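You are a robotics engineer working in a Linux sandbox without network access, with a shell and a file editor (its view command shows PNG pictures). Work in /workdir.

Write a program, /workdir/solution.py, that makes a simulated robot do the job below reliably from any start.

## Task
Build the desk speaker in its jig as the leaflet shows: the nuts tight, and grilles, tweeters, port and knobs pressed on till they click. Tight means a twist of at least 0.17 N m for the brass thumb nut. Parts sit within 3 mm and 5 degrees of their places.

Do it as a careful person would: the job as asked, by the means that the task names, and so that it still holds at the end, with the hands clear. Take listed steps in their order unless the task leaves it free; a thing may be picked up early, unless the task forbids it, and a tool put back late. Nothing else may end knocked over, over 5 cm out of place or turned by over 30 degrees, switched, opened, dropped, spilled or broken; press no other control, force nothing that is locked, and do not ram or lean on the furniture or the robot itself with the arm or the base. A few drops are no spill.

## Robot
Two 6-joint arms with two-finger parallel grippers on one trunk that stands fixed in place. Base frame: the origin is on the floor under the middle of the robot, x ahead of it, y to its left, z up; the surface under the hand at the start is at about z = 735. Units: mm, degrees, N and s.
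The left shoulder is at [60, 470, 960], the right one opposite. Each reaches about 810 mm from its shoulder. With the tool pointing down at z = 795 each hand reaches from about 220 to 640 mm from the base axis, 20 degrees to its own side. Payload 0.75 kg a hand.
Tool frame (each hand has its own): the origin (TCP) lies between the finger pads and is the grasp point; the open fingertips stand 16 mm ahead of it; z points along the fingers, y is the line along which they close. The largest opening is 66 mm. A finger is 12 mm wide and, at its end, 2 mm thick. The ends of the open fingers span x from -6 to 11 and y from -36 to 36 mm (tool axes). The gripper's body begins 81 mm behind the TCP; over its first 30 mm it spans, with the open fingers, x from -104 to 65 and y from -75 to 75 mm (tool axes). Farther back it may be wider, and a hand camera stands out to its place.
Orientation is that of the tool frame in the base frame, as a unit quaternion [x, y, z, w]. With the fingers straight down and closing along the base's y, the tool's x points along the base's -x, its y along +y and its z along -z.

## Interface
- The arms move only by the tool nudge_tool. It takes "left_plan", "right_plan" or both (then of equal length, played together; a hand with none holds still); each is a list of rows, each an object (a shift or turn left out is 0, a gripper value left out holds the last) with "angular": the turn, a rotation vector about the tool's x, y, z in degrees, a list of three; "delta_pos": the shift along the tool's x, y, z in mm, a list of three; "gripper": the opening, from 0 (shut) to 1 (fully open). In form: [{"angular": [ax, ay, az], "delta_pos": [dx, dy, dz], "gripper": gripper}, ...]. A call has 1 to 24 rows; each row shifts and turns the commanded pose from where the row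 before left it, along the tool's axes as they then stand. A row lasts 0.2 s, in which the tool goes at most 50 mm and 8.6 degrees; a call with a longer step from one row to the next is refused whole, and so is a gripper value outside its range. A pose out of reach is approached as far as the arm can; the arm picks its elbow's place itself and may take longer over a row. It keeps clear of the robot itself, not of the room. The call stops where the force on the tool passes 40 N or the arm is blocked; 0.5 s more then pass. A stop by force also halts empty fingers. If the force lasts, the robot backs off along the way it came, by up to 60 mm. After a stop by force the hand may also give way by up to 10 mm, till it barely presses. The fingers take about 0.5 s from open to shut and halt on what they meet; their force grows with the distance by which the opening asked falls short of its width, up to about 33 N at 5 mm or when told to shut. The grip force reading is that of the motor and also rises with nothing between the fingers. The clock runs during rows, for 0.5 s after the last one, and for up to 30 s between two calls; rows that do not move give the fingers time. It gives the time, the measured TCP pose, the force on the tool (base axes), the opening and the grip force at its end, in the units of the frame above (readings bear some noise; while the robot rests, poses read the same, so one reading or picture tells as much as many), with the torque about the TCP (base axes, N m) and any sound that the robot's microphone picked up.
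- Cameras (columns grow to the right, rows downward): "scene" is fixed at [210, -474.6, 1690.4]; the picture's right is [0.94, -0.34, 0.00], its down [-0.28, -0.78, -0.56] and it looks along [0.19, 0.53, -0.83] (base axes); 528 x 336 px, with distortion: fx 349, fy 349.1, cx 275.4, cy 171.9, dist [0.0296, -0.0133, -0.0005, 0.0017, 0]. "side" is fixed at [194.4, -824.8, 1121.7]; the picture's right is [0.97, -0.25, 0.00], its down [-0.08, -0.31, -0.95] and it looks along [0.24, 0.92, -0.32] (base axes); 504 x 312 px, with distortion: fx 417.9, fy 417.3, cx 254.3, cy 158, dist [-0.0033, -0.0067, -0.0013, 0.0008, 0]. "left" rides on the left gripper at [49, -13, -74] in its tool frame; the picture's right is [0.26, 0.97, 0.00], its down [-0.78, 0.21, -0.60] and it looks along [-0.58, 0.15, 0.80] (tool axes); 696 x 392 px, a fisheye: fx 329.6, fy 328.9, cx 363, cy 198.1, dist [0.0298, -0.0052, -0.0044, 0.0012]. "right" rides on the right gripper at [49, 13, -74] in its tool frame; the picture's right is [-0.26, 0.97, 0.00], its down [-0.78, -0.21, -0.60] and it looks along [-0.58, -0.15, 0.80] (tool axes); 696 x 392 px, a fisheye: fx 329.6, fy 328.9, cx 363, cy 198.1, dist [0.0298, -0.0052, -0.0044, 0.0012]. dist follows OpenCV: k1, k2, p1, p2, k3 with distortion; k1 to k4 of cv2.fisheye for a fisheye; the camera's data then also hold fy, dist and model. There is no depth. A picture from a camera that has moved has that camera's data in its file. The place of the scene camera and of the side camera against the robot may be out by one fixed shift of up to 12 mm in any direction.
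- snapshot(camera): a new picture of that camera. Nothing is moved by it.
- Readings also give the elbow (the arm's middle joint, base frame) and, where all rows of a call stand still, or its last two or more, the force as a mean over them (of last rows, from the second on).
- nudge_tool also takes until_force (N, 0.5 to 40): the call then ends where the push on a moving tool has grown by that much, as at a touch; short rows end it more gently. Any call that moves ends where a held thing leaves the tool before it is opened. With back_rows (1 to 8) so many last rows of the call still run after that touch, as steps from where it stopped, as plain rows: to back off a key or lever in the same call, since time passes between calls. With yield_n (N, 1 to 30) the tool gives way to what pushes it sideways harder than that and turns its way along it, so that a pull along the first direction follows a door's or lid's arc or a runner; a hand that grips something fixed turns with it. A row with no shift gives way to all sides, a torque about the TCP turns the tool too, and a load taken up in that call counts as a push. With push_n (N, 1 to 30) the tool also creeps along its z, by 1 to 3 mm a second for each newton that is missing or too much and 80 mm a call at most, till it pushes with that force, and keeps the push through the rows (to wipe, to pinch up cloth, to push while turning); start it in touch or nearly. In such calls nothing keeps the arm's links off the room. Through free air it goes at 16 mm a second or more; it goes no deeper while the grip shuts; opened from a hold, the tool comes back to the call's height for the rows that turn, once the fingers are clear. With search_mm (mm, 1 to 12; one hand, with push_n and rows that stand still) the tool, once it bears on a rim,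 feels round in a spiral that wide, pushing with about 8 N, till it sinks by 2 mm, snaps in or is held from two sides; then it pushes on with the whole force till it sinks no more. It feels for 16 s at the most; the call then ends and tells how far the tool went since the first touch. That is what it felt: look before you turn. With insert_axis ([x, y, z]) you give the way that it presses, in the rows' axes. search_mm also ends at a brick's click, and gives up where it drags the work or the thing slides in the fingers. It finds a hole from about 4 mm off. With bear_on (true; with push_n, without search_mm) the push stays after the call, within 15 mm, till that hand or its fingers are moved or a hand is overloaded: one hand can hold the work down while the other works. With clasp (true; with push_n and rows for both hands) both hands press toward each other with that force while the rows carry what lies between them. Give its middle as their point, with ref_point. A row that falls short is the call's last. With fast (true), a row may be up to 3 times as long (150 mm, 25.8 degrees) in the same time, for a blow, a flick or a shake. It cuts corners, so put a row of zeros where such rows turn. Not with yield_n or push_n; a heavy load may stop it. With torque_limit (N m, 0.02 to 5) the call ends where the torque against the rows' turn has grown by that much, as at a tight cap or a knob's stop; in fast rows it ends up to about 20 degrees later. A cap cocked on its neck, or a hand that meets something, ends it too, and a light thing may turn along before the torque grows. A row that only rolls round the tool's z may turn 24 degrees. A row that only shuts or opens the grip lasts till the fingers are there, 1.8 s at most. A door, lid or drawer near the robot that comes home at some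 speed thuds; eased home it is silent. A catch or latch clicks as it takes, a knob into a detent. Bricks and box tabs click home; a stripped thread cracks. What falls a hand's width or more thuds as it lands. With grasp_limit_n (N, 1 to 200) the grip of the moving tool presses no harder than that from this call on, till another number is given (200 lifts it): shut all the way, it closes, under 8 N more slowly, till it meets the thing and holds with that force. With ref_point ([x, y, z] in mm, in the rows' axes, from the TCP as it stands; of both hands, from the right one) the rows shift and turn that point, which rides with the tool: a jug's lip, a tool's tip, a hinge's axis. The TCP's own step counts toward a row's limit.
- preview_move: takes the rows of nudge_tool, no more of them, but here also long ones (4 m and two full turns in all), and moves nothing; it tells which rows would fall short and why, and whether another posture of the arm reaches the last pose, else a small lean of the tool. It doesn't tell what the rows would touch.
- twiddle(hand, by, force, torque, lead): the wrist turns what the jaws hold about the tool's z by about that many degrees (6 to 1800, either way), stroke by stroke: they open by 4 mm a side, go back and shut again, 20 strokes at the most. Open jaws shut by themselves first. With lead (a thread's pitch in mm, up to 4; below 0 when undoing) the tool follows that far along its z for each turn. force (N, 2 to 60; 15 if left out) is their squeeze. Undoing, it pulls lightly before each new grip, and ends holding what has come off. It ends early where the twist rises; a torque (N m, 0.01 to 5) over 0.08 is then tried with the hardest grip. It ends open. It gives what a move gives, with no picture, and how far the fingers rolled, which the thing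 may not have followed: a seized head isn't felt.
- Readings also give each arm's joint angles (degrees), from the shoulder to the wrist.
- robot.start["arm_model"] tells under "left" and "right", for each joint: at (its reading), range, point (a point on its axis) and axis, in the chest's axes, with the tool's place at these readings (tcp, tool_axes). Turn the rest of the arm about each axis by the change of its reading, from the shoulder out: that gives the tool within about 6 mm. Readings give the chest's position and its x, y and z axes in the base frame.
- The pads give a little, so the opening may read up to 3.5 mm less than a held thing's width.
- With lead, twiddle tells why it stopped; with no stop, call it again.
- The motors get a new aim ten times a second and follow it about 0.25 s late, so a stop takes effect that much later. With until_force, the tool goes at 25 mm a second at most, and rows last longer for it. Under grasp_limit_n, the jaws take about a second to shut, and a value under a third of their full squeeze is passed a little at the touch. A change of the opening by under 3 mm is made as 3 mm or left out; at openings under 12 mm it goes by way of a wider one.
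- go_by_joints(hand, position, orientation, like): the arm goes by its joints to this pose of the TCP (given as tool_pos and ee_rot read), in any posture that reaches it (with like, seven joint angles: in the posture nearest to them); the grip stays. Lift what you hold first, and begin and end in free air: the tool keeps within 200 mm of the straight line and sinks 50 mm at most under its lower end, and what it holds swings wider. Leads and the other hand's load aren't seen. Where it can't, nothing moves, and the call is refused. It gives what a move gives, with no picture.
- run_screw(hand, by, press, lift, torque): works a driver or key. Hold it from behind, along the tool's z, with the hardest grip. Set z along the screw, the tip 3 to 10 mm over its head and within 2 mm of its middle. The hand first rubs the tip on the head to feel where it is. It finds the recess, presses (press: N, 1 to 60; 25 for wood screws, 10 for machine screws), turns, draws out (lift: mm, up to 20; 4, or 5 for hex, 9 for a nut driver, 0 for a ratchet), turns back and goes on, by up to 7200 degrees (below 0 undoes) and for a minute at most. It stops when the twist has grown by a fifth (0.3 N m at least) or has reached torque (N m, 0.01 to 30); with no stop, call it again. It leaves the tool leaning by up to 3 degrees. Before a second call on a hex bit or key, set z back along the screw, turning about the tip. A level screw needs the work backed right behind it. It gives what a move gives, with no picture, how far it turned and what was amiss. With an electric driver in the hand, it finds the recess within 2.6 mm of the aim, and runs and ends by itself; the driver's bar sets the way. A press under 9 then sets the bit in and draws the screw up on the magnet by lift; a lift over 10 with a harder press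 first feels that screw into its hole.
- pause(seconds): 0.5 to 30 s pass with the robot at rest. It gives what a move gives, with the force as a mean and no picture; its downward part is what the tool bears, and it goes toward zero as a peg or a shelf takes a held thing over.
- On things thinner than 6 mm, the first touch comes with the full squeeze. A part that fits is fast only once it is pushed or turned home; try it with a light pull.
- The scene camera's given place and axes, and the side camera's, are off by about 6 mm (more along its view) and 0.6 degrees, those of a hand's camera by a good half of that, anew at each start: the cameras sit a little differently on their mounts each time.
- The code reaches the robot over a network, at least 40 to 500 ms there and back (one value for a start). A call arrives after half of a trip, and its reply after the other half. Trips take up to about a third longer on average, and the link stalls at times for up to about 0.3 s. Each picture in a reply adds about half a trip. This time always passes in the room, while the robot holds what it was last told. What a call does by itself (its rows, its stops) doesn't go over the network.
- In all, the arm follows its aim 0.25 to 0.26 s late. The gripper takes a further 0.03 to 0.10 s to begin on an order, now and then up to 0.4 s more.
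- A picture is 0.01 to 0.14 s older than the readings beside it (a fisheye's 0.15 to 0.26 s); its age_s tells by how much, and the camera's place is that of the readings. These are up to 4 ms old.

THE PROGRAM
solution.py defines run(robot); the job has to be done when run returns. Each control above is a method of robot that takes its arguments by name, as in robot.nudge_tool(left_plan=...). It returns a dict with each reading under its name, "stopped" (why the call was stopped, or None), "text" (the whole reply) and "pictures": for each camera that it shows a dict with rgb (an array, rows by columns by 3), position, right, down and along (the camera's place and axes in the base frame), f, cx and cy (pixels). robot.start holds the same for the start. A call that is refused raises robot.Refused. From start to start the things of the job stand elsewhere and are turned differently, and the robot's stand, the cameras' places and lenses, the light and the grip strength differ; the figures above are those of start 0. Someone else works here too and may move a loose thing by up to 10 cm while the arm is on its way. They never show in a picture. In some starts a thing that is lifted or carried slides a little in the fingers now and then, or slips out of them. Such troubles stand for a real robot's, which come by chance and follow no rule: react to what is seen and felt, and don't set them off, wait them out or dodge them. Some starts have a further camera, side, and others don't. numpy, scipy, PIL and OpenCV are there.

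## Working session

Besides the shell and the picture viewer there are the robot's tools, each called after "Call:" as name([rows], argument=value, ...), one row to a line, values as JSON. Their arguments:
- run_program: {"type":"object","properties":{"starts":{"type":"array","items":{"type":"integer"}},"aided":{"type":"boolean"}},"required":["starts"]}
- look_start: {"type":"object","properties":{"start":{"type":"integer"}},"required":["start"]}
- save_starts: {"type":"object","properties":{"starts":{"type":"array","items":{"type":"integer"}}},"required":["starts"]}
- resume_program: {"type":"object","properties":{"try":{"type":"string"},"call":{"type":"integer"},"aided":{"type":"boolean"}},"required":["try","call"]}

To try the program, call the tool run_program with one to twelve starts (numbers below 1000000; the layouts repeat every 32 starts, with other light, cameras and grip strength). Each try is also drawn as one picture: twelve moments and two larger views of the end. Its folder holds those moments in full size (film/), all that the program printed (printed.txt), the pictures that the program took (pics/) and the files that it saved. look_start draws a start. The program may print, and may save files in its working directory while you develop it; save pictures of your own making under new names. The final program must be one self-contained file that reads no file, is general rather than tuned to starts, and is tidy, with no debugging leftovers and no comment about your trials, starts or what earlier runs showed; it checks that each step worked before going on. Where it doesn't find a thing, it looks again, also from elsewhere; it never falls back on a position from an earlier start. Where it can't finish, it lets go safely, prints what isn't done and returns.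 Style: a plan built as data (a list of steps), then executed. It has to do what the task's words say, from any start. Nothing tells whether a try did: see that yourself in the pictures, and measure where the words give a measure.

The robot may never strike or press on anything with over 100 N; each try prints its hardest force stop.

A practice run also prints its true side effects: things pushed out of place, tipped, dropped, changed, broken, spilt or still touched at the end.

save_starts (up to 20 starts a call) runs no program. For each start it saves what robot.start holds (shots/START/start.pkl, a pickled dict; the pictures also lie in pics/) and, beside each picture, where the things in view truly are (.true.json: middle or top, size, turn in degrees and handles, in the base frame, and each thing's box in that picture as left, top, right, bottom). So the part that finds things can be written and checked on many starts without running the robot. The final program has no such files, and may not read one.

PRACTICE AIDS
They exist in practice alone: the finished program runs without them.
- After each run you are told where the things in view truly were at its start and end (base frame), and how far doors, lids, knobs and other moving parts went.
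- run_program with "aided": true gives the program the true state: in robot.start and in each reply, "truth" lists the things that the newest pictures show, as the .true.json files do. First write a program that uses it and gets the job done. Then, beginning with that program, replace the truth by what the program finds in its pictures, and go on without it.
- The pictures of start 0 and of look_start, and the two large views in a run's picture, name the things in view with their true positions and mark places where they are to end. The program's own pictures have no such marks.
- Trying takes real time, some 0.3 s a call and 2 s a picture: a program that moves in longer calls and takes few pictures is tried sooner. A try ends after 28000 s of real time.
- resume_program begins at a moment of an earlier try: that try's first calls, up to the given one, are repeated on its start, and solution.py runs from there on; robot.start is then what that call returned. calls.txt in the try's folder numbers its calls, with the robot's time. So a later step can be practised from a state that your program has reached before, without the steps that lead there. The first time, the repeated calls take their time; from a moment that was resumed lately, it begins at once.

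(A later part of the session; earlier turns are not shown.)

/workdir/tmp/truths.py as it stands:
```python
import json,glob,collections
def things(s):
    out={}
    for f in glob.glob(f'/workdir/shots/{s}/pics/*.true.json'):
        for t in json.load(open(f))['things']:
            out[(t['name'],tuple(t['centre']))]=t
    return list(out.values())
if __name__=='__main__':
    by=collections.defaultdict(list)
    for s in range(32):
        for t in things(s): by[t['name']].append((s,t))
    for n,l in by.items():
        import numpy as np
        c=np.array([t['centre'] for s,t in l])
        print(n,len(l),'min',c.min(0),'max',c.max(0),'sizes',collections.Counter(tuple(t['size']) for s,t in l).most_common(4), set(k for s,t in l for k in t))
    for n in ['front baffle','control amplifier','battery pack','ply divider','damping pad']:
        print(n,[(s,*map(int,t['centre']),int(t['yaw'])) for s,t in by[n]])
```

```bash
cd /workdir; cat src/j_work.py; cat tmp/build.py tmp/devtail.py tmp/mock.py
```

```text
# ---------------------------------------------------------------------------------------------
# Looking, taking and fitting
# ---------------------------------------------------------------------------------------------

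MIRROR = {"left": 1, "right": -1}
LOOK_BACK = 58.0


def station(side, x, y, z, yaw=0.0, pitch=0.0):
    """A pose of the left hand, or its mirror image for the right one."""
    return pose((x, MIRROR[side] * y, z), pointing(MIRROR[side] * yaw, pitch))


def parking(side):
    return station(side, 330, 430, 1000)


def levelled(T):
    return upright(*T[:3, 3], yaw_of(T))


class Worker:
    def __init__(self, robot):
        self.arms = Arms(robot)
        self.calibration = self.arms.calibration
        self.bench = Bench(self.calibration)
        self.hold = None

    # Getting about

    def travel(self, side, goal, part=None, opening=None, rest=3):
        """Takes a hand, with the part that it may hold, over everything on the way to a pose."""
        arms, relief = self.arms, self.bench.relief(part)
        other = SIDES[1 - SIDES.index(side)]
        if distance(arms.tool(other), parking(other)) > 40 and distance(goal, parking(side)) > 1:
            self.travel(other, parking(other), rest=0)
        points = hand_points(arms.width(side) if opening is None else max(opening, arms.width(side)))
        if part:
            points = np.vstack([points, apply(inv(self.hold.G), part.kind.shape.rigid_edges[:, :3])])
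        start = arms.tool(side)
        samples = [arms.path(side, start, goal)(s) for s in np.linspace(0, 1, 30)]
        wanting = [relief.depths(apply(T, points))[-1] + 14 for T in samples]
        level = max([T[2, 3] + more for T, more in zip(samples, wanting) if more > 0], default=0)
        if level > start[2, 3] + 2:
            arms.rise(side, level - start[2, 3], 20)
        arms.regain_command(side)
        start, above = arms.tool(side), lifted(goal, max(0, level - goal[2, 3]))
        path, last = arms.path(side, start, above), level < goal[2, 3] + 2
        allowed = [relief.overreach(apply(T, points)) for T in (start, above)]

        def clear_of_stands(s):
            excess = relief.overreach(apply(path(s), points)) - np.interp(s, (0, 1), allowed)
            return shifted(path(s), np.array([-max(excess, 0), 0, 0]))

        if not (arms.follow(side, clear_of_stands, TRAVEL, opening, rest * last)
                and (last or arms.go(side, goal, 20, rest=rest))):
            raise Trouble(f"the {side} arm was stopped on its way")

    def survey(self):
        """Finds the cameras' mounts, the cabinet and the kit's parts."""
        arms, bench, views = self.arms, self.bench, []
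        for side in SIDES:
            picture = arms.robot.start["pictures"][side]
            self.calibration.mount[side], share = find_mount(picture, arms.given[side])
            trace("mount", side, share, twist_between(arms.given[side], self.calibration.mount[side], TIP))
            arms.regain_command(side)
        for left, right in ((290, 290), (480, 100), (290, 290), (100, 480)):
            arms.go_both({"left": station("left", 350, left, 1035, 0, -14),
                          "right": station("right", 350, right, 1035, 0, -14)}, rest=3)
            if len(views) != 4 or left != right:
                views += [arms.look(side) for side in SIDES]
        if not bench.find_cabinet(views):
            raise Trouble("the cabinet is not in sight")
        for side in SIDES:
            x, y = bench.cabinet[:2, 3] * (1, MIRROR[side])
            self.travel(side, station(side, x + 30, y + 215, 985, -80))
            views.append(arms.look(side))
        bench.calibrate(views)
        bench.find_parts(views)
        trace("calibration", self.calibration.x)

    # Seeing

    def sight(self, view, part, T):
        """Fits a part that stands near T. Gives the fit, or None where the picture doesn't show it there."""
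        kind, others = part.kind, self.bench.things(part)
        leeway = [6, 6, 2.5, 0.5, 0.5, 0.01 if kind.round else 5]
        fit = view.search(kind.shape, T, leeway, apply(T, kind.middle), 30, others)
        score = quality(view, kind, fit, others) if fit.count else 0.0
        trace("sight", kind.name, fit.share, fit.count, score, twist_between(T, fit.T, T[:3, 3]))
        trace_fit("sight", view, [(kind.shape, fit.T)], others)
        return fit if score > 0.25 else None

    def see_held(self, view, part):
        """Finds how the part sits in the fingers."""
        hold, kind = self.hold, part.kind
        T = view.tool @ inv(hold.G)
        axes = np.kron(np.eye(2), view.tool[:3, :3])
        leeway = axes @ np.diag(np.square([2.0, 0.8, 2.0, 1.5, 3.0, 1.5])) @ axes.T
        fit = view.fit(kind.shape, T, leeway, apply(view.tool, TIP), (), (12, 8, 5, 3, 2))
        moved = twist_between(T, fit.T, apply(view.tool, TIP))
        trace("held", kind.name, fit.share, fit.count, axes.T @ moved)
        if fit.share > 0.35:
            hold.G = inv(fit.T) @ view.tool
        part.T = view.tool @ inv(hold.G)

    def see_host(self, view, host, *without):
        """Finds the cabinet, or the baffle on it, in a picture."""
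        shape, T = (host.kind.shape, host.T) if host else (CABINET.shape, self.bench.cabinet)
        others = [(part.kind.shape, part.T) for part in self.bench.parts if part is not host and part not in without]
        fit = view.search(shape, T, [5, 5, 4, 1.0, 1.0, 1.5], view.eye, 24, others)
        trace("host", fit.share, fit.count, twist_between(T, fit.T, T[:3, 3]))
        trace_fit("host", view, [(shape, fit.T)] + [(p.kind.shape, p.T) for p in self.bench.parts if
                  np.linalg.norm(p.T[:3, 3] - apply(view.tool, TIP)) < 90 and p is not host and p not in without], others)
        return fit.T if fit.share > 0.35 and fit.count > 40 else None

    # Taking

    def pick(self, part, leg):
        arms, hold, kind, side = self.arms, leg.hold, part.kind, leg.hold.side
        back = pose((0, 0, -LOOK_BACK - kind.height + hold.grip.point[2]))
        self.travel(side, leg.source @ hold.G @ back, opening=FULL_OPENING)
        fit = self.sight(arms.look(side), part, leg.source)
        if fit is None:
            raise Trouble(f"the {kind.name} is not where it was")
        part.T = fit.T
        grasp = part.T @ hold.G
        above = lifted(grasp, kind.height - hold.grip.point[2] + 5)
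        arms.go(side, above, GENTLE, hold.grip.width + PICK_SLACK, rest=1)
        arms.settle(side, above, TIP, 0.6, 1.0)
        arms.go(side, shifted(arms.tool(side), (grasp - arms.tool(side))[2, 3] * UP), 2 * CREEP, rest=1)
        trace("down", arms.miss(side, grasp, TIP))
        G = inv(part.T) @ arms.tool(side)
        arms.shut(side, kind.squeeze)
        trace("shut", arms.width(side), arms.reply[side + "_grip_force"], arms.miss(side, grasp, TIP))
        if arms.width(side) < 0.5 * hold.grip.width:
            self.let_go(side, hold.grip.width, 30)
            raise Trouble(f"the fingers missed the {kind.name}")
        across = (G[:3, 3] - hold.G[:3, 3]) @ G[:3, 1]
        hold.G, self.hold = shifted(G, -across * G[:3, 1]), hold
        arms.load[side] = kind.weight, apply(inv(hold.G), kind.middle)
        arms.rise(side, 25, GENTLE)

    def let_go(self, side, width, height):
        arms = self.arms
        arms.open_to(side, max(width + 2, arms.width(side) + RELEASE_SLACK))
        arms.load[side], self.hold = (0.0, TIP), None
        arms.rise(side, height)

    # Fitting

    def line_up(self, part, host, seat, entry):
        """Brings the held part over its seat, just short of the first touch. Gives the seat's pose as seen."""
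        arms, hold, side = self.arms, self.hold, self.hold.side
        target = None
        for _ in range(4):
            view = arms.look(side)
            self.see_held(view, part)
            seen = self.see_host(view, host)
            if seen is not None and (target is None or part.kind is not BAFFLE):
                target = seen @ seat
            if target is None:
                raise Trouble("the cabinet is not where it was")
            tip = inv(hold.G)[:3, 3]
            miss = arms.miss(side, lifted(target, entry + 4) @ hold.G, tip)
            trace("line up", miss)
            if np.linalg.norm(miss[:2]) < 2.5 and np.linalg.norm(miss[3:]) < 2.0 and abs(miss[2]) < 6:
                break
            arms.go(side, lifted(target, entry + 6) @ hold.G, GENTLE, rest=3)
        arms.settle(side, lifted(target, entry + 4) @ hold.G, tip, 0.25, 0.15 if part.kind is BAFFLE else 0.5)
        return target

    def height_over(self, target):
        """How far the held part is above a pose."""
        return (self.arms.tool(self.hold.side) @ inv(self.hold.G) - target)[2, 3]

    def lower(self, target, height, speed=CREEP):
        """Lowers the held part straight down to a height over a pose. Tells by how much it fell short."""
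        side = self.hold.side
        self.arms.rise(side, height - self.height_over(target), speed, rest=2)
        trace("lower", height, self.height_over(target), self.arms.miss(side, target @ self.hold.G, inv(self.hold.G)[:3, 3]),
              self.arms.force(side), self.arms.width(side))
        return self.height_over(target) - height

    def enter(self, part, target, entry):
        """Lowers the part past its first touch, feeling about where it catches."""
        arms, side = self.arms, self.hold.side
        for aside in ((0, 0), (0.9, 0), (-0.9, 0), (0, 0.9), (0, -0.9), (0.9, 0.9), (-0.9, -0.9), (0.9, -0.9), (-0.9, 0.9)):
            if aside != (0, 0):
                arms.rise(side, entry + 7 - self.height_over(target), CREEP)
                goal = shifted(target, (*aside, entry + 3)) @ self.hold.G
                arms.go(side, goal, CREEP, rest=1)
                arms.settle(side, goal, inv(self.hold.G)[:3, 3], 0.25)
            if self.lower(target, entry - 4.5) < 2.0:
                return
            arms.lag_known[side] = False
        raise Trouble(f"the {part.kind.name} does not go in")

    def check(self, part, host, seat, side):
        """Looks at a part that was let go. Gives how far it is from its seat."""
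        arms = self.arms
        self.travel(side, arms.tool(side) @ pose((0, 0, -30)), opening=FULL_OPENING)
        view = arms.look(side)
        seen = None if part.kind is BAFFLE else self.see_host(view, host, part)
        target = part.T if seen is None else seen @ seat
        others = self.bench.things(part) if host is None else [(host.kind.shape, target @ inv(seat))]
        fit = view.fit(part.kind.shape, target, [3, 3, 3, 3, 3, 0.01 if part.kind.round else 3], None, others, (8, 5, 3, 2))
        trace("check", part.kind.name, fit.share, fit.count, twist_between(target, fit.T, target[:3, 3]))
        trace_fit("check", view, [(part.kind.shape, fit.T)], others)

    def fit(self, step):
        arms, bench = self.arms, self.bench
        host = next((part for part in bench.of_kind(BAFFLE) if part.fitted), None)
        base = host.T if host else bench.cabinet
        target = bench.cabinet @ step.seat
        for _ in range(3):
            loose = [part for part in bench.of_kind(step.kind) if not part.fitted]
            stops = [bench.cabinet @ seat for seat in step.stops]
            leg, part = min(((Planner(bench, part).first_leg(target, step.entry + 10, stops), part) for part in loose),
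                            key=lambda pair: pair[0].cost + distance(pair[1].T, target) / 300)
            if leg.hold is None:
                raise Trouble(f"the {step.kind.name} is out of reach")
            hold, side = leg.hold, leg.hold.side
            trace("LEG", step.kind.name, leg.cost, leg.final, side, hold.pitch, leg.source[:3, 3], yaw_and_tilt(leg.source @ hold.G),
                  leg.target[:3, 3], yaw_and_tilt(leg.target @ hold.G))
            self.pick(part, leg)
            seat = inv(base) @ leg.target
            if leg.final or leg.target[2, 3] > TABLE + 1:
                self.travel(side, shifted(leg.target, (step.aside, 0, step.entry + 9)) @ hold.G, part)
                seen = self.line_up(part, host, seat, step.entry)
                step.finish(self, part, seen, step)
                part.T = leg.target
                self.let_go(side, hold.grip.width, max(30, step.entry + 10))
                self.check(part, host, seat, side)
            else:
                self.travel(side, lifted(leg.target, 16) @ hold.G, part)
                self.see_held(arms.look(side), part)
                arms.go(side, lifted(leg.target, 8) @ hold.G, GENTLE)
                self.lower(leg.target, -2.5)
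                part.T = leg.target
                self.let_go(side, hold.grip.width, part.kind.height + 10)
            if leg.final:
                part.fitted = True
                return

    def lay_in(self, part, target, step):
        self.enter(part, target, step.entry)
        if step.entry > 14:
            self.lower(target, 4, 2 * CREEP)
        self.lower(target, -2.0)

    def drop_in(self, part, target, step):
        self.lower(target, 7, 2 * CREEP)

    def click_in(self, part, target, step):
        arms, side = self.arms, self.hold.side
        self.enter(part, target, step.entry)
        self.lower(target, 1.0)
        clicks = arms.clicks
        for force in (8, 14, 20, 26, 31):
            here = arms.tool(side)
            arms.press(side, lifted(here, -0.5), force, inv(self.hold.G)[:3, 3], 3)
            trace("press", force, self.height_over(target), arms.miss(side, target @ self.hold.G, inv(self.hold.G)[:3, 3]), arms.force(side))
            if arms.clicks > clicks:
                break
        arms.press(side, arms.tool(side), 2, TIP, 3)

    def screw_on(self, part, target, step):
        arms, side = self.arms, self.hold.side
        self.lower(target, step.entry - 4)
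        for _ in range(12):
            arms.call("twiddle", hand=side, by=360, force=12, torque=0.22, lead=1.0)
            arms.lose_command(side)
            trace("twiddle", self.height_over(target), arms.width(side))
            arms.call("pause", seconds=0.6)
            arms.look(side)
            if "twist" in arms.reply["text"]:
                break
"""build.py [final] [start:steps ...]"""
import sys,glob,pickle,re,ast
src=''.join(open(f).read() for f in sorted(glob.glob('/workdir/src/[a-z]_*.py')))
if sys.argv[1:2]==['final']:
    lines=src.split('\n'); drop=set()
    for n in ast.walk(ast.parse(src)):
        if isinstance(n,ast.Expr) and isinstance(n.value,ast.Call) and getattr(n.value.func,'id','').startswith('trace'): drop|=set(range(n.lineno-1,n.end_lineno))
    src='\n'.join(l for i,l in enumerate(lines) if i not in drop)
else:
    steps={}
    for a in sys.argv[1:]:
        s,l=a.split(':'); st=pickle.load(open(f'/workdir/shots/{s}/start.pkl','rb'))
        steps[tuple(round(v) for v in st['left_tool_pos'])]=[int(i) for i in l.split(',') if i]
    src+=open('/workdir/tmp/devtail.py').read()+f'\n\n_STEPS = {steps}\n'
compile(src,'solution.py','exec'); open('/workdir/solution.py','w').write(src)


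# ---- development only ----
import pickle as _pickle, traceback as _traceback, time as _time
np.set_printoptions(suppress=True, precision=2, linewidth=250)
_LOG, _STATE = [], {"calls": 0, "time": 0.0, "file": None}


def _short(x):
    if isinstance(x, (float, np.floating)): return "%.2f" % x
    if isinstance(x, np.ndarray): return "[" + " ".join("%.1f" % v if abs(v) >= 10 else "%.2f" % v for v in x.ravel()) + "]"
    if isinstance(x, tuple): return "(" + " ".join(map(_short, x)) + ")"
    return str(x)


def trace(*a):
    if _STATE["file"] is None: _STATE["file"] = open("trace.txt", "w")
    print("%d %.0fs" % (_STATE["calls"], _STATE["time"]), *map(_short, a), file=_STATE["file"], flush=True)


def trace_fit(tag, view, things, others=()):
    im = (255 * (np.clip(view.image, 0, 255) / 255.) ** .8 * np.where(view.free, 1, .8)[..., None]).astype(np.uint8)[..., ::-1]
    z = cv2.warpAffine(im, np.array([[2, 0, 0], [0, 2, 0]], float), (1392, 784), flags=cv2.INTER_CUBIC)
    for sh, T in things:
        rows, st = sh.seen(view, T, [o for o in others if o[1] is not T], most=5000)
        if not len(rows): continue
        px, n = view.normals(apply(T, rows[:, :3]), rows[:, 3:6] @ T[:3, :3].T); off, m = view.edge_offsets(px, n, st, 2)
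        for p, o, k in zip(px, off, m):
            cv2.circle(z, tuple(np.rint(p * 32).astype(int)), 18, (0, 255, 0) if abs(o) < 1 and k > .02 else (255, 0, 255), -1, cv2.LINE_AA, 4)
    cv2.imwrite("o%04d_%s.jpg" % (_STATE["calls"], tag), z, [cv2.IMWRITE_JPEG_QUALITY, 85])
    _LOG.append(dict(fit=tag, call=_STATE["calls"], side=view.side, q=view.q, cam=view.T, tool=view.tool, poses=[T for _, T in things]))


class _Proxy:
    def __init__(self, robot):
        self._robot, self.start, self.Refused = robot, robot.start, robot.Refused
        _LOG.append(dict(start=self._slim(robot.start)))

    @staticmethod
    def _slim(r):
        r = dict(r)
        if r.get("pictures"): r["pictures"] = {c: {k: v for k, v in p.items() if k != "rgb"} for c, p in r["pictures"].items()}
        return r

    def __getattr__(self, name):
        def call(**kw):
            _STATE["calls"] += 1
            try: r = getattr(self._robot, name)(**kw)
            except self.Refused as e:
                trace("REFUSED", name, str(e)[:200]); _LOG.append(dict(name=name, kw=kw, refused=str(e))); raise
            _STATE["time"] = r.get("time", _STATE["time"])
            _LOG.append(dict(name=name, kw=kw, reply=self._slim(r)))
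            odd = [l for l in r["text"].split("\n") if l and not (l.startswith(("left_", "right_", "chest", "time", "stops so far")) or "joints allow" in l)]
            if name != "snapshot" and (odd or r.get("stopped")): trace("SAID", name, r.get("stopped"), " | ".join(odd)[:420])
            return r
        return call


_run = run


def run(robot):
    global PLAN
    key = tuple(round(v) for v in robot.start["left_tool_pos"])
    near = [k for k in _STEPS if np.abs(np.subtract(k, key)).max() < 3]
    if near: PLAN = [PLAN[i] for i in _STEPS[near[0]]]
    began = _time.time()
    try: _run(_Proxy(robot))
    except Exception: print(_traceback.format_exc()[-900:])
    finally:
        print("robot %.0f s, real %.0f s, %d calls" % (_STATE["time"], _time.time() - began, _STATE["calls"]))
        _pickle.dump(_LOG, open("log.pkl", "wb"))
import sys,os,pickle,numpy as np
os.makedirs('/tmp/mock',exist_ok=True); os.chdir('/tmp/mock'); sys.path.insert(0,'/workdir/tmp')
exec(open('/workdir/solution.py').read())
from truths import things
KINDS={'control amplifier':(AMPLIFIER,90),'battery pack':(BATTERY,90),'ply divider':(DIVIDER,0),'damping pad':(PAD,90),'front baffle':(BAFFLE,90),'brass thumb nut':(NUT,0),'full range driver':(DRIVER,0),'driver grille':(GRILLE,0),'small tweeter':(TWEETER,0)}
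def layout(s):
    W=[[KINDS[t['name']][0],upright(*t['centre'][:2],t['foot_top_z'][0],t['yaw']+KINDS[t['name']][1])] for t in things(s)]
    B=[T for k,T in W if k is BAFFLE][0]; C=upright(B[0,3]+70,B[1,3]-328,CABINET_FOOT); rng=np.random.default_rng(s)
    for k,n in ((NUT,4),(DRIVER,2),(GRILLE,2),(TWEETER,2),(PORT,1),(KNOB,2)):
        while sum(w[0] is k for w in W)<n:
            T=upright(*(C[:2,3]+rng.uniform((-190,-480),(130,-190))),TABLE)
            if all(distance(T,U)>k.radius+j.radius+15 for j,U in W): W.append([k,T])
    return W,C
class Mock:
    class Refused(Exception): pass
    def __init__(s,n):
        s.start=st=pickle.load(open(f'/workdir/shots/{n}/start.pkl','rb')); s.W,s.C=layout(n); s.t=0; s.held={}
        rd=lambda h:pose(st[h+'_tool_pos'],Rotation.from_quat(st[h+'_ee_rot']).as_matrix())
        s.cmd={h:rd(h) for h in SIDES}; s.q={h:joints_of(h,rd(h)) for h in SIDES}; s.w=dict.fromkeys(SIDES,66.)
        s.given={h:inv(rd(h))@picture_pose(st['pictures'][h]) for h in SIDES}; s.mount={h:find_mount(st['pictures'][h],s.given[h])[0] for h in SIDES}
        s.err={h:np.random.default_rng(n+len(h)).normal(0,1,6)*[1,.4,.6,2,1.5,2] for h in SIDES}; s.rack=[T for k,T in s.W if k is DIVIDER]; s.rack=s.rack[0]*.5+s.rack[1]*.5
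    def true(s,h): return chain(h,s.q[h]+s.err[h])[2]
    def step(s,h):
        c=joints_of(h,s.cmd[h]); a,b=(c-joint_lag(h,s.q[h],k*np.ones(6)*1.1) for k in (1,-1)); s.q[h]=np.clip(s.q[h],a,b)
        if stretch(h,s.cmd[h])>597 or abs(c[5])>175: trace('MOCK reach',stretch(h,s.cmd[h]),c)
        if h in s.held: w,G=s.held[h]; w[1]=s.true(h)@G
    def reply(s,text=''):
        s.t+=.7; r=dict(stopped=None,text=text,time=s.t)
        for h in SIDES:
            T=chain(h,s.q[h])[2]; r.update({h+'_tool_pos':T[:3,3].round(1),h+'_ee_rot':Rotation.from_matrix(T[:3,:3]).as_quat().round(3),h+'_width':s.w[h],h+'_force':[0,0,0],h+'_torque':[0,0,0],h+'_grip_force':0,h+'_joint angles':[0]*7})
        return r
    def grip(s,h,g):
        if h in s.held and g>s.w[h]: del s.held[h]
        if g==0 and h not in s.held:
            tip=apply(s.true(h),TIP); d,w,gr=min(((np.linalg.norm(apply(w[1],gr.point)-tip),w,gr) for w in s.W for gr in w[0].grips),key=lambda a:a[0])
            if d<8: s.held[h]=w,inv(s.true(h))@w[1]; s.w[h]=gr.width-1
        if h not in s.held: s.w[h]=g
    def nudge_tool(s,**kw):
        for h in SIDES:
            rows=kw.get(h+'_plan',[]); assert len(rows)<=24
            for r in rows:
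                d,a=r.get('delta_pos',[0,0,0]),r.get('angular',[0,0,0]); assert np.linalg.norm(d)<=50 and np.linalg.norm(a)<=8.6
                s.cmd[h]=s.cmd[h]@pose(d,rot(a)); s.step(h); s.t+=.2
                if 'gripper' in r: s.grip(h,66*r['gripper'])
        return s.reply()
    def go_by_joints(s,hand,position,orientation,like): s.cmd[hand]=pose(position,Rotation.from_quat(orientation).as_matrix()); s.step(hand); return s.reply()
    def pause(s,seconds): return s.reply()
    def twiddle(s,hand,**k): s.held.pop(hand,0); s.w[hand]=33; return s.reply('twist')
    def snapshot(s,camera):
        h=camera; p=dict(s.start['pictures'][h]); T=chain(h,s.q[h])[2]@s.given[h]; p.update(position=T[:3,3],right=T[:3,0],down=T[:3,1],along=T[:3,2])
        v=View(p,s.true(h)@s.mount[h]); px=np.dstack(np.meshgrid(np.arange(696.),np.arange(392.))).reshape(-1,2)
        col=cast_scene([(CABINET.shape,s.C),(RACK,s.rack)]+[(k.shape,U) for k,U in s.W],v.eye,v.rays(px))[1].reshape(392,696,3)
        for c in finger_pieces(s.w[h]): v.hide(apply(s.true(h),c),1)
        p['rgb']=(col*np.where(v.free,1,.1)[...,None]).astype(np.uint8); return dict(stopped=None,text='',pictures={h:p})
if __name__=='__main__':
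    m=Mock(int(sys.argv[1])); run(m)
    for k,T in m.W:
        U=inv(m.C)@T
        if abs(U[0,3])<70 and abs(U[1,3])<140: print(k.name,U[:3,3],'%.1f %.1f'%(yaw_of(U),tilt_of(U)))
```

View /workdir/start0/pics/000_scene.png

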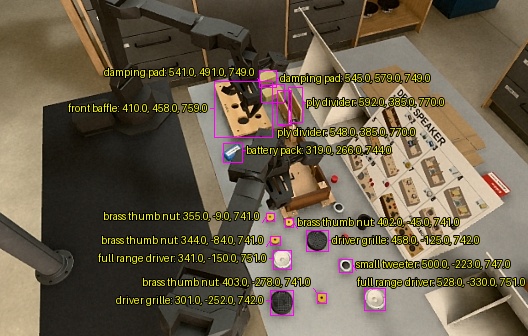

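```bash
cd /workdir; ls runs runs/008* | head -50; ls tmp | tr '\n' ' '; cat tmp/tr.sh; cat tmp/dev.py | head -60; cat tmp/n5.py
```

```text
runs:
003_start0
004_start0
005_start0
005_start16
005_start5
006_start0
006_start16
006_start5
007_start0
007_start16
007_start2
007_start23
007_start5
007_start9
008_start0
008_start16
008_start2
008_start23
008_start5
008_start9
009_start0
009_start1
009_start2
009_start3
010_start0
010_start1
010_start2
010_start3
011_start0
011_start1
011_start2
011_start3
012_start0
012_start1

runs/008_start0:
calls.txt
film
film.png
log.pkl
o0022_sight.jpg
o0029_sight.jpg
o0037_host.jpg
o0039_host.jpg
o0094_check.jpg
o0094_host.jpg
o0096_sight.jpg
o0107_host.jpg
o0120_check.jpg
a.png b.png build.py d1.py d2.py d3.py d4.py det0.pkl det2.pkl dev.py devtail.py dims.py f1.py f2.py fing.py fits.pkl fitsdb.py fr.py fr2.py geo.py j1.py j2.py j3.py j4.py j5.py ke.py kin.py l2.py lg.py m0.png m1.png med_left.png med_right.png mock.py mont.py n1.pkl n1.py n2.py n3.py n4.py n5.py o1.txt o2.txt obl.py obl_driver.pkl obl_grille.pkl obl_knob.pkl obl_nut.pkl obl_port.pkl obl_tweeter.pkl plot.py pm.py pm2.py pm3.py pnp0.py r1.py r2.py r3.py r4.py r5.py r6.py r7.py rect039.png rect044.png s0_left.png s0_right.png s0_scene.png s0_side.png sv.pkl t1.py t2.py t3.py t4.py tr.sh truths.py v1.py v2.py x10.py x11.py x12.py x9.py xbuild.py xlib.py xlib2.py zoom.py #!/bin/bash
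# tr.sh run_start [extra exclusion]
grep -v "places\|kind\| miss \|calibrat\|go_by_j\|mount\|s cabinet ${2:+\\|$2}" /workdir/runs/$1/trace.txt | sed -E 's/(-?[0-9]+\.[0-9])[0-9]/\1/g; s/-0\.0([] ])/0\1/g; s/([[ ])0\.0([] ])/\10\2/g' | cut -c1-${W:-190}
import sys,glob,pickle,json,time
for f in sorted(glob.glob('/workdir/src/[a-z]_*.py')): exec(compile(open(f).read(),f,'exec'))
np.set_printoptions(suppress=True,precision=2,linewidth=200)
def loadpic(f):
    p=json.load(open(f.replace('.png','.json')))
    p={k:(np.array(v) if isinstance(v,list) else v) for k,v in p.items()}
    p['rgb']=cv2.imread(f)[...,::-1].copy(); return p
def campose(p): return pose(p['position'],Rotation.from_matrix(np.array([p['right'],p['down'],p['along']]).T).as_matrix())
def overlay(view,things,s=2,box=None,others=(),gamma=.8,rgb=None):
    im=view.image if rgb is None else rgb
    im=(255*(np.clip(im,0,255)/255.)**gamma*np.where(view.free,1,.8)[...,None]).astype(np.uint8)[...,::-1]
    x0,y0,x1,y1=box or (0,0,*view.size)
    z=cv2.warpAffine(im,np.array([[s,0,-x0*s],[0,s,-y0*s]],float),(int((x1-x0)*s),int((y1-y0)*s)),flags=cv2.INTER_CUBIC)
    for i,(sh,T) in enumerate(things):
        rows,st=sh.seen(view,T,[t for j,t in enumerate(things) if j!=i]+list(others),most=5000)
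        if not len(rows): continue
        px,n=view.normals(apply(T,rows[:,:3]),rows[:,3:6]@T[:3,:3].T); off,m=view.edge_offsets(px,n,st,2)
        for p,o,k in zip(px,off,m): cv2.circle(z,tuple(np.rint((p-[x0,y0])*s*16).astype(int)),14,(0,255,0) if abs(o)<1 and k>.02 else (255,0,255),-1,cv2.LINE_AA,4)
    return z
def tile(ims,cols,out='/workdir/tmp/a.png'):
    ims=list(ims)
    while len(ims)%cols: ims.append(np.zeros_like(ims[0]))
    cv2.imwrite(out,np.vstack([np.hstack(ims[i:i+cols]) for i in range(0,len(ims),cols)]))
def trace(*a): print(*[np.round(x,2) if isinstance(x,(float,np.ndarray)) else x for x in a])
NAMES={'amplifier':'control amplifier','battery':'battery pack','divider':'ply divider','pad':'damping pad','baffle':'front baffle','nut':'brass thumb nut','driver':'full range driver','grille':'driver grille','tweeter':'small tweeter'}
def trace_fit(*a): pass
from n4 import *
np.set_printoptions(precision=2,suppress=True,linewidth=220)
ALL=[]
for run in ('008_start0','008_start16','008_start5','008_start9','008_start23','008_start2'):
  C=track(run,1,2)
  for side in SIDES:
    R=[]
    for c in C:
        h=c['h']
        if h!=side or abs(c['r'][h+'_force'][2])>7: continue
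        q=c['q0'].copy(); hd=np.zeros(6)
        for T in c['path']:
            k=joints_of(h,T); n=np.clip(q,k-joint_lag(h,q,np.ones(6)),k-joint_lag(h,q,-np.ones(6))); hd=np.where(np.abs(n-q)>.03,np.sign(n-q),hd); q=n
        hd=hd*(np.abs(q-c['q0'])>.15)
        still=sum(1 for r in c['kw'][h+'_plan'][::-1][:3] if not r)
        if still: R.append(np.r_[c['q']-q,hd,still,c['q'],jacobian(h,q,apply(chain(h,q)[2],TIP))[:3]@(c['q']-q)])
    R=np.array(R)
    if len(R)<15: continue
    ALL.append(R)
    s=''
    for j in range(6):
        for k in (1,-1):
            m=R[:,6+j]==k; s+='%5.2f'%np.median(R[m,j]) if m.sum()>3 else '    .'
        s+=' |'
    print('%-12s %-5s %3d'%(run,side,len(R)),s)
R=np.vstack(ALL)
print('robust sd',[round(1.48*np.median(np.abs(R[R[:,6+j]!=0,j]-np.median(R[R[:,6+j]!=0,j]))),3) for j in range(6)])
print('tip sd',1.48*np.median(np.abs(R[:,-3:]),0), np.percentile(np.abs(R[:,-3:]),90,axis=0))
```

```bash
cd /workdir; for s in 008_start9 008_start5; do echo == $s; W=170 bash tmp/tr.sh $s | awk '/LEG baffle/,0' | head -60; done
```

```text
== 008_start9
18 36s LEG baffle 10.0 True left 0 [414.6 406.2 755.0] (-90.2 [0 0.0 0]) [483.1 78.0 804.0] (-90.3 [0 0.0 0])
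21 76s sight baffle 1.0 280 0.8 [-0.7 2.9 1.1 0.2 -0.1 0]
28 88s down [-0.8 0.2 -0.3 0.3 0.3 0.2]
29 90s shut 29.8 24.8 [-0.7 0.1 -0.1 0.3 0.3 0]
34 99s held baffle 0.8 145 [-0.8 1.2 -0.1 0 0.1 1.0]
34 99s host 0.9 183 [0.4 2.0 -0.5 -0.1 -0.3 0.1]
34 99s line up [-42.6 3.3 -6.3 -0.7 -0.1 1.0]
36 102s held baffle 0.7 139 [-0.1 0 0.1 0 0 0]
36 102s host 1.0 22 [-0.5 0.4 0 0 0.0 0.3]
36 102s line up [-0.4 0.3 -1.5 -0.5 0.2 0.2]
43 114s lower 15.5 11.7 [0 -0.5 -11.7 0.1 0.2 0.2] [-1.0 1.2 0.6] 29.8
44 116s lower 4 4.7 [-0.3 -0.1 -4.7 0.3 0.4 0.1] [1.4 -1.6 1.1] 29.8
45 118s lower -2.0 2.1 [-0.6 0.2 -2.1 0.4 0.4 0.3] [0.4 -0.6 10.9] 29.8
49 125s check baffle 0.9 343 [-0.3 2.5 1.0 0.2 -0.3 0]
49 125s LEG nut 0.1 True left 0 [356.0 58.9 735.0] (-15.0 [0 0.0 0]) [433.7 198.2 813.0] (-30.3 [0 0.0 0])
52 132s sight nut 0 0 0 [0 0 0 0 0 0]
52 132s LEG nut 0.7 True right 0 [357.0 -149.2 735.0] (45.0 [0 0.0 0]) [432.4 -41.8 813.0] (-15.3 [0 0.0 0])
55 142s sight nut 0.7 67 0.5 [-0.4 -0.2 -0.7 0 0 0]
58 148s down [1.3 0 0.1 0 -0.2 0.4]
59 149s shut 24.0 25.1 [1.4 -0.6 0.3 -0.3 -0.2 0.4]
63 157s held nut 0.5 34 [0.4 0 -1.2 0.4 -1.5 0]
63 157s host 0.5 85 [-2.2 -1.5 2.0 1.3 0.6 -0.2]
63 157s line up [-1.5 -1.8 -8.5 2.3 1.9 -0.4]
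65 160s held nut 0.5 36 [0 0 0 0.2 0 0.0]
65 160s host 0.6 87 [-2.1 -1.5 2.1 1.3 0.5 -0.2]
65 160s line up [-0.7 0.1 -3.1 0.1 -0.2 0.1]
72 172s lower 4.3 8.2 [0.1 1.0 -8.2 0 0.4 -0.5] [-8.1 -9.1 3.9] 23.9
73 202s SAID twiddle the arm has no room for the strokes fingers rolled: 93.0 | strokes: 5 | stopped: the arm has no room for the strokes
73 202s twiddle -0.2 24.2
76 241s SAID twiddle the arm has no room for the strokes fingers rolled: 3.0 | strokes: 3 | stopped: the arm has no room for the strokes
76 241s twiddle 0.2 24.0
79 304s SAID twiddle None fingers rolled: 3.0 | strokes: 3
79 304s twiddle 0.9 66.0
82 345s SAID twiddle the arm has no room for the strokes fingers rolled: 64.0 | strokes: 4 | stopped: the arm has no room for the strokes
82 345s twiddle 5.9 23.3
85 373s SAID twiddle the arm has no room for the strokes fingers rolled: 25.0 | strokes: 3 | stopped: the arm has no room for the strokes
85 373s twiddle 6.2 22.8
88 418s SAID twiddle the arm has no room for the strokes fingers rolled: 180.0 | strokes: 5 | stopped: the arm has no room for the strokes
88 418s twiddle 4.5 23.2
91 454s SAID twiddle the arm has no room for the strokes fingers rolled: 100.0 | strokes: 4 | stopped: the arm has no room for the strokes
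91 454s twiddle 2.8 22.8
94 532s SAID twiddle None fingers rolled: 164.0 | strokes: 5
94 532s twiddle 1.4 65.5
97 575s SAID twiddle the arm has no room for the strokes fingers rolled: 158.0 | strokes: 5 | stopped: the arm has no room for the strokes
97 575s twiddle 0.1 24.3
100 604s SAID twiddle the arm has no room for the strokes fingers rolled: 3.0 | strokes: 3 | stopped: the arm has no room for the strokes
100 604s twiddle 5.0 24.8
103 634s SAID twiddle the arm has no room for the strokes fingers rolled: 75.0 | strokes: 3 | stopped: the arm has no room for the strokes
103 634s twiddle 5.5 24.2
106 700s SAID twiddle the grip shut on nothing fingers rolled: 61.0 | strokes: 2 | stopped: the grip shut on nothing
106 700s twiddle -2.8 34.2
113 709s host 0.6 268 [-1.7 0.5 2.1 -0.2 0 -0.2]
113 709s check nut 0.7 70 [1.5 0 2.5 2.4 0 0]
== 008_start5
221 394s LEG baffle 11.8 True left 16 [457.9 356.1 755.0] (-89.6 [0 -16.0 0]) [530.3 30.1 804.0] (-89.5 [0 -16.0 0])
223 400s sight baffle 0.9 369 0.8 [0 3.9 0.2 0.2 -0.1 0]
225 403s down [0.3 0.5 0.2 0 0.1 -0.5]
226 404s shut 30.5 33.0 [0.2 1.0 0.4 0 0.2 0]
231 412s held baffle 0.9 225 [0.1 1.2 0.1 0.1 -5.4 -0.8]
231 412s host 0.6 125 [0.6 -0.8 0 -0.2 -0.1 0]
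231 412s line up [-39.6 -9.6 -5.2 5.5 0.5 -1.2]
233 415s held baffle 0.9 219 [0 0 0 0.0 -0.1 0]
233 415s host 0.9 53 [0.9 -1.0 0.6 0 0.1 -0.4]
233 415s line up [-0.6 -1.7 -0.2 0 0.3 0]
240 425s lower 15.5 16.3 [-1.3 -0.7 -16.4 0 0.4 0] [1.0 -1.6 1.0] 29.5
241 427s lower 4 9.4 [-1.9 0.4 -9.4 0.1 0.6 0] [-3.8 3.4 6.7] 29.5
242 429s lower -2.0 4.6 [-2.0 0.5 -4.6 0.2 0.6 -0.1] [-6.4 5.9 16.3] 29.5
246 433s check baffle 0.9 287 [0.8 -0.1 6.2 0 -4.0 0]
```

```bash
cd /workdir/tmp; cat fitsdb.py; cat d3.py | head -60; cat d4.py | head -50; cat truths.py; cat lg.py
```

```text
from dev import *
import os,re
def fits(run):
    """every traced fit of a run with its picture"""
    L=pickle.load(open(f'/workdir/runs/{run}/log.pkl','rb')); files=sorted(f for f in glob.glob(f'/workdir/runs/{run}/pics/*.png') if not os.path.basename(f).startswith('000'))
    tr={}
    for l in open(f'/workdir/runs/{run}/trace.txt'):
        w=l.split()
        if w[2] in('sight','check','held'): tr[(int(w[0]),w[2])]=w[3]
    k=-1; out=[]; width={}
    for l in L:
        if l.get('name')=='snapshot' and 'reply' in l: k+=1
        if 'reply' in l: width.update({h:l['reply'][h+'_width'] for h in SIDES if h+'_width' in l['reply']})
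        if 'fit' in l: out.append(dict(l,run=run,file=files[k],width=width[l['side']],name=tr.get((l['call'],l['fit'] if l['fit']!='host' else 'held'))))
    return out
def view_of(f):
    v=View(loadpic(f['file']),f['cam']); v.tool=f['tool']
    for c in finger_pieces(f['width']): v.hide(apply(f['tool'],c))
    v.gains=white_balance(v); return v
def crop(f,T,z,half,size=330,things=None):
    v=view_of(f); c=v.project(apply(T,(0,0,z))); r=max(12,half*329/np.linalg.norm(apply(T,(0,0,z))-v.eye)); s=size/2/r
    if things: im=overlay(v,things,s,(c[0]-r,c[1]-r,c[0]+r+1,c[1]+r+1))[:size,:size]
    else:
        im=(255*(loadpic(f['file'])['rgb']/255.)**.75).astype(np.uint8)[...,::-1]
        im=cv2.warpAffine(im,np.array([[s,0,-(c[0]-r)*s],[0,s,-(c[1]-r)*s]]),(size,size),flags=cv2.INTER_CUBIC)
    im=np.ascontiguousarray(im); cv2.putText(im,'%s %d %s'%(f['run'][4:].replace('start',''),f['call'],f['fit']),(3,12),0,.42,(0,255,255),1); return im
R8=[f'008_start{s}' for s in (0,16,5,9,23,2)]
from d2 import *
ims=[]
def mk(d):
    s=[box((-d['bx'],d['bx']),(-d['by'],d['by']),(0,d['bz']),GREEN), box((d['h0'],d['h1']),(-d['hy'],d['hy']),(d['bz'],d['hz']),BLACK)]
    for k in SIGNS: s+=[box(span(d['px'],d['pw']),span(k*d['py'],d['pl']),(d['bz'],d['pz']-.05),(60,130,85),False),box(span(d['px'],d['pw']),span(k*d['py'],d['pl']),(d['pz']-.05,d['pz']),WHITE),cylinder(d['px'],k*d['py'],(d['pz'],d['sz']),6,(125,130,122)),spot(d['px'],k*d['py'],d['tz'],d['td'],(255,255,255)),spot(d['ox'],k*d['oy'],d['bz'],d['od'],(75,85,72))]
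    return Shape(s,1.0)
o=obs2('amplifier',AMPLIFIER); d=refine(mk,dict(bx=22,by=28,bz=1.6,h0=-19,h1=-5,hy=11,hz=19,px=8,pw=17,py=16,pl=15.4,pz=24,ox=-15,oy=21,od=4.2,sz=79,tz=81,td=4.5),o,('bz',),(4,3,2,2,2,2)); ims+=[crop(x['f'],x['T'],30,50,330,[(mk(d),x['T'])]) for x in o[:4]]
mk=lambda d: Shape([cylinder(0,0,(0,d['z0']),d['d0'],BLACK),cylinder(0,0,(d['z0'],d['z1']),d['d0']+.1,BLACK,False),cylinder(0,0,(d['z1'],d['z2']),d['d1'],SILVER),spot(0,0,d['z2'],d['d2'],(190,190,180))],1.0)
o=obs_for('driver'); d=refine(mk,dict(d0=31,z0=11,z1=21,z2=29,d1=51,d2=44),o,('z0',)); ims+=show(o,mk(d),16,36,4)
mk=lambda d: Shape([cylinder(0,0,(0,d['z1']),d['d0'],(45,45,45))],1.0)
o=obs_for('grille'); d=refine(mk,dict(d0=58.5,z1=15),o); ims+=show(o,mk(d),8,40,4)
mk=lambda d: Shape([box(span(0,d['x']),span(0,d['y']),(0,d['z']),FOAM)],1.5)
o=obs2('pad',PAD); d=refine(mk,dict(x=78,y=46,z=28),o); ims+=show(o,mk(d),14,55,4)
tile(ims,4)
from d2 import *
RACKS=[]
o=[]
for f in F:
    if f['name']=='divider' and f['fit']=='sight':
        T=f['poses'][0]
        if abs(T[1,0])<.9: continue
        T=upright(*T[:2,3],740,yaw_of(T)); o.append(dict(v=view_of(f),T=T,prior=T,leeway=[8,8,1.0,.3,.3,5],pivot=T[:3,3],f=f,others=[(RACK,T@pose((0,22,0))),(RACK,T@pose((0,-22,0)))]))
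mk=lambda d: Shape([box(span(0,d['x']),span(0,d['y']),(0,60),PLY)],1.5)
d=refine(mk,dict(x=120.8,y=6),o)
ims=[overlay(x['v'],[(mk(d),x['T'])],1,others=x['others']) for x in o[:4]]
tile(ims,2)
for x in o: print(twist_between(x['prior'],x['T'],x['pivot']))
import json,glob,collections
def things(s):
    out={}
    for f in glob.glob(f'/workdir/shots/{s}/pics/*.true.json'):
        for t in json.load(open(f))['things']:
            out[(t['name'],tuple(t['centre']))]=t
    return list(out.values())
if __name__=='__main__':
    by=collections.defaultdict(list)
    for s in range(32):
        for t in things(s): by[t['name']].append((s,t))
    for n,l in by.items():
        import numpy as np
        c=np.array([t['centre'] for s,t in l])
        print(n,len(l),'min',c.min(0),'max',c.max(0),'sizes',collections.Counter(tuple(t['size']) for s,t in l).most_common(4), set(k for s,t in l for k in t))
    for n in ['front baffle','control amplifier','battery pack','ply divider','damping pad']:
        print(n,[(s,*map(int,t['centre']),int(t['yaw'])) for s,t in by[n]])
from dev import *
def rd(r,h): return pose(r[h+'_tool_pos'],Rotation.from_quat(r[h+'_ee_rot']).as_matrix())
SG={'left':np.array([-1,1,1,-1,1,-1]),'right':np.ones(6)}
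def calls(run):
    L=pickle.load(open(f'/workdir/runs/{run}/log.pkl','rb')); cmd={h:None for h in SIDES}; out=[]; n=0; last=L[0]['start']
    for l in L:
        if 'name' not in l: continue
        n+=1
        if 'reply' not in l or l['name'] in('snapshot','preview_move'): continue
        r,kw=l['reply'],l['kw']
        for h in SIDES:
            path=[]
            if l['name']=='go_by_joints' and kw['hand']==h: cmd[h]=pose(kw['position'],Rotation.from_quat(kw['orientation']).as_matrix())
            elif l['name']=='nudge_tool' and h+'_plan' in kw:
                if cmd[h] is not None:
                    path=[cmd[h]]
                    for row in kw[h+'_plan']: cmd[h]=cmd[h]@pose(row.get('delta_pos',(0,0,0)),rot(row.get('angular',(0,0,0)))); path.append(cmd[h])
                if r['stopped'] or 'out of reach' in r['text'] or 'push_n' in kw: cmd[h]=None
            elif kw.get('hand')==h: cmd[h]=None
            else: continue
            out.append(dict(n=n,h=h,name=l['name'],kw=kw,r=r,q0=blended_joints(h,last[h+'_joint angles'],rd(last,h)),q=blended_joints(h,r[h+'_joint angles'],rd(r,h)),qr=np.array(r[h+'_joint angles'])[[0,1,3,4,5,6]]*SG[h],T=rd(r,h),T0=rd(last,h),path=[joints_of(h,T) for T in path] if cmd[h] is not None else []))
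        last=r
    return out
if __name__=='__main__':
    f=lambda v:' '.join('%5.2f'%x for x in v)
    for c in calls(sys.argv[1]):
        if int(sys.argv[2])<=c['n']<=int(sys.argv[3]) and c['path']:
            p=c['path']; q=c['q']; mid=joint_lag(c['h'],q,np.zeros(6)); band=joint_lag(c['h'],q,np.ones(6))-mid
            print('%3d %2d'%(c['n'],len(p)-1),'dcmd',f(p[-1]-p[0]),'| dq',f(q-c['q0']),'| lag-mid',f(p[-1]-q-mid),'| dp',f(c['T'][:3,3]-c['T0'][:3,3]))
    print('band',f(band),'q',q)
```

```bash
cd /workdir; for s in 008_start23 008_start2; do echo == $s; W=150 bash tmp/tr.sh $s | awk '/LEG (driver|grille|port|tweeter|knob)/,0' | grep "LEG\|lower\|press\|SAID\|check" | head -64; done
```

```text
== 008_start23
86 163s LEG driver 5.0 False right 0 [426.8 -156.9 735.0] (45.0 [0 0.0 0]) [290.4 -40.0 735.0] (60.0 [0 0.0 0])
103 194s lower -2.5 0 [-1.0 -1.1 0 -0.5 0.2 0] [-0.2 -0.5 7.0] 49.7
105 197s LEG driver 0 True left 0 [290.4 -40.0 735.0] (-60.0 [0 0.0 0]) [410.8 162.8 792.0] (-43.8 [0 0.0 0])
129 237s lower 16.5 18.5 [-1.9 -1.0 -18.5 -1.2 0 0.1] [-0.9 0.9 1.7] 49.7
138 250s lower 16.5 14.6 [-2.7 1.0 -14.7 -0.1 0.1 0.1] [0.4 -0.1 2.1] 49.7
139 252s lower 4 7.3 [-0.8 1.1 -7.3 -0.3 0 0.1] [-2.9 2.1 6.0] 49.7
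140 254s lower -2.0 3.9 [-0.6 0.6 -3.9 -0.3 0.1 0] [-7.5 6.4 17.0] 49.7
144 258s check driver 0.9 129 [0.1 -0.3 0.1 -0.1 0.2 0]
144 258s LEG grille 5.7 False right 0 [528.4 -165.0 735.0] (90.0 [0 0.0 0]) [265.4 -20.0 735.0] (90.0 [0 0.0 0])
160 289s lower -2.5 -0.3 [0.4 -0.2 0.3 0 -0.1 0] [-3.9 -7.7 6.4] 57.7
162 292s LEG grille 0.3 True left 0 [265.4 -20.0 735.0] (-90.0 [0 0.0 0]) [410.8 162.8 813.0] (-43.8 [0 0.0 0])
187 333s lower 5.5 8.2 [-1.5 3.7 -8.2 0.4 0.1 0] [-0.7 0.1 9.7] 57.7
196 346s lower 5.5 4.3 [0.3 1.4 -4.3 -0.2 0 0.0] [1.3 -1.0 3.1] 57.7
197 348s lower 1.0 1.1 [0.1 1.1 -1.1 -0.3 0 0] [0 0.1 3.6] 57.7
198 349s press 8 0.5 [0 1.2 -0.5 -0.1 -0.1 -0.2] [-1.4 3.1 13.3]
199 351s SAID nudge_tool None heard: snap
199 351s press 14 -0.8 [0 0.6 0.8 0 -0.4 -0.3] [2.8 -0.2 18.1]
200 353s press 20 -2.6 [0.3 0.5 2.6 0.1 -0.8 -0.5] [1.5 0.5 22.5]
201 355s press 26 -2.7 [0.3 0.4 2.7 0.3 -1.0 -0.3] [0.8 0.3 30.9]
202 357s press 31 -2.7 [0.3 0.3 2.7 0.4 -1.1 -0.3] [2.8 -1.3 37.8]
207 363s check grille 0.8 155 [0 0.1 -0.9 0.3 3.3 0]
207 363s LEG port 4.4 True right 24 [288.1 -340.6 735.0] (-90.0 [0 -24.0 0]) [404.4 84.7 778.0] (61.1 [0 -24.0 0])
218 383s LEG tweeter 5.3 False right 0 [353.4 -143.0 735.0] (45.0 [0 0.0 0]) [290.4 -40.0 735.0] (45.0 [0 0.0 0])
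235 412s lower -2.5 -0.6 [-0.3 1.9 0.6 0 0 0] [1.4 1.5 8.9] 31.1
237 415s LEG tweeter 0 True left 0 [290.4 -40.0 735.0] (-90.0 [0 0.0 0]) [466.8 163.9 802.0] (-28.8 [0 0.0 0])
263 459s lower 6.5 5.9 [0.3 0.2 -5.9 -0.2 0.2 0] [0.7 -0.3 3.3] 31.1
264 461s lower 1.0 3.4 [0 0 -3.4 -0.2 0.2 0] [-1.0 0.9 9.1] 31.1
265 463s press 8 3.4 [-0.1 0.1 -3.4 -0.2 0.1 0] [-1.6 1.6 15.2]
266 465s press 14 3.3 [0 0.1 -3.3 -0.2 0.1 0] [5.1 -3.2 20.0]
267 466s press 20 3.1 [0 0.0 -3.1 -0.2 0 0.1] [2.3 -0.3 24.6]
268 468s press 26 3.1 [0.2 0 -3.1 -0.1 -0.3 0.4] [-2.2 3.1 29.0]
269 470s SAID nudge_tool stopped in row 6 (left hand): the force on the tool passed its limit at 40 N (the readings are from after the stop); the comm
269 470s press 31 3.7 [0.5 -0.1 -3.7 -0.3 -0.1 0.6] [6.6 -3.1 38.2]
275 478s check tweeter 0.7 104 [-1.0 -0.2 2.1 -0.7 0.8 0]
== 008_start2
86 169s LEG knob 8.2 False right 0 [580.5 -226.8 735.0] (-30.0 [0 0.0 0]) [363.2 -60.0 735.0] (60.0 [0 0.0 0])
105 203s lower -2.5 1.0 [1.7 -2.2 -1.0 0 -0.2 -0.1] [-4.9 -6.8 6.8] 19.5
107 206s LEG knob 2.8 True left 16 [363.2 -60.0 735.0] (-75.0 [0 -16.0 0]) [567.2 98.0 814.0] (-29.9 [0 -16.0 0])
131 245s lower 5.5 8.3 [-1.8 1.5 -8.3 0.3 0.9 0.4] [1.9 -1.0 2.4] 19.0
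140 258s lower 5.5 6.2 [-0.6 1.6 -6.2 0.3 -0.2 0.1] [2.2 -1.5 2.4] 19.0
141 259s lower 1.0 0.2 [-0.6 1.6 -0.2 0.3 -0.2 0.1] [2.3 -1.6 2.4] 19.0
142 261s press 8 -0.8 [0.2 0.9 0.8 0.3 -0.7 -0.1] [-1.3 1.7 11.2]
143 263s press 14 -1.0 [0.6 0.6 1.0 0.5 -1.0 -0.2] [2.6 -2.0 18.5]
144 265s press 20 -1.3 [1.5 0 1.3 0.5 -1.2 -0.3] [9.8 -7.1 23.4]
145 267s press 26 -6.4 [5.8 -2.6 6.4 -0.2 -2.2 -0.2] [9.9 -7.1 28.2]
146 268s SAID nudge_tool stopped in row 5 (left hand): the force on the tool passed its limit at 40 N (the readings are from after the stop); the comm
146 268s press 31 -9.1 [7.5 -3.9 9.1 -0.3 -2.8 -0.3] [16.7 -10.8 33.7]
152 276s check knob 0.9 76 [-3.3 1.9 -0.4 1.3 2.3 0]
152 276s LEG knob 13.8 False right 32 [677.4 -239.4 735.0] (0 [0 -32.0 0]) [413.2 20.0 735.0] (0.0 [0 -32.0 0])
167 305s lower -2.5 -0.4 [3.0 -1.6 0.4 0 -0.5 -0.2] [-4.2 -8.4 3.7] 20.0
169 308s LEG knob 3.7 True left 24 [413.2 20.0 735.0] (0.0 [0 -24.0 0]) [567.2 66.0 814.0] (-59.9 [0 -24.0 0])
193 347s lower 5.5 9.3 [-2.5 -0.1 -9.3 0.1 0.3 0] [1.1 -0.9 2.7] 18.8
202 360s lower 5.5 7.7 [0.1 0.9 -7.7 0 0 0.1] [-1.1 0.1 1.4] 18.8
211 373s lower 5.5 6.7 [1.2 1.0 -6.7 0 0.2 0] [-0.3 0.1 2.3] 18.8
212 375s lower 1.0 0.5 [1.3 1.2 -0.5 0 0.2 0] [0.3 -0.6 2.4] 18.8
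213 377s press 8 -0.4 [1.2 1.0 0.4 -0.8 0.7 0.5] [7.6 -5.6 12.9]
214 379s press 14 -0.9 [1.9 -0.2 0.9 -2.2 1.4 1.1] [4.5 -4.2 18.9]
215 381s press 20 -3.0 [4.2 -3.5 3.0 -4.5 1.9 2.2] [3.9 -4.3 24.1]
216 382s press 26 -4.6 [6.4 -7.5 4.6 -6.8 2.2 3.1] [6.1 -5.6 31.4]
217 384s press 31 -8.3 [9.6 -13.6 8.3 -8.9 1.7 3.5] [5.6 -4.8 35.1]
222 391s check knob 0.8 71 [-6.5 4.1 -0.1 1.8 2.7 0]
222 391s LEG port 5.8 False right 0 [489.3 -264.9 735.0] (30.0 [0 0.0 0]) [338.2 0 735.0] (60.0 [0 0.0 0])
237 419s lower -2.5 2.1 [1.7 -0.7 -2.1 -0.1 -0.1 0] [-3.9 -6.4 12.5] 37.5
239 422s LEG port 0.8 True left 8 [338.2 0 735.0] (-60.0 [0 -8.0 0]) [502.2 81.9 778.0] (-44.9 [0 -8.0 0])
```

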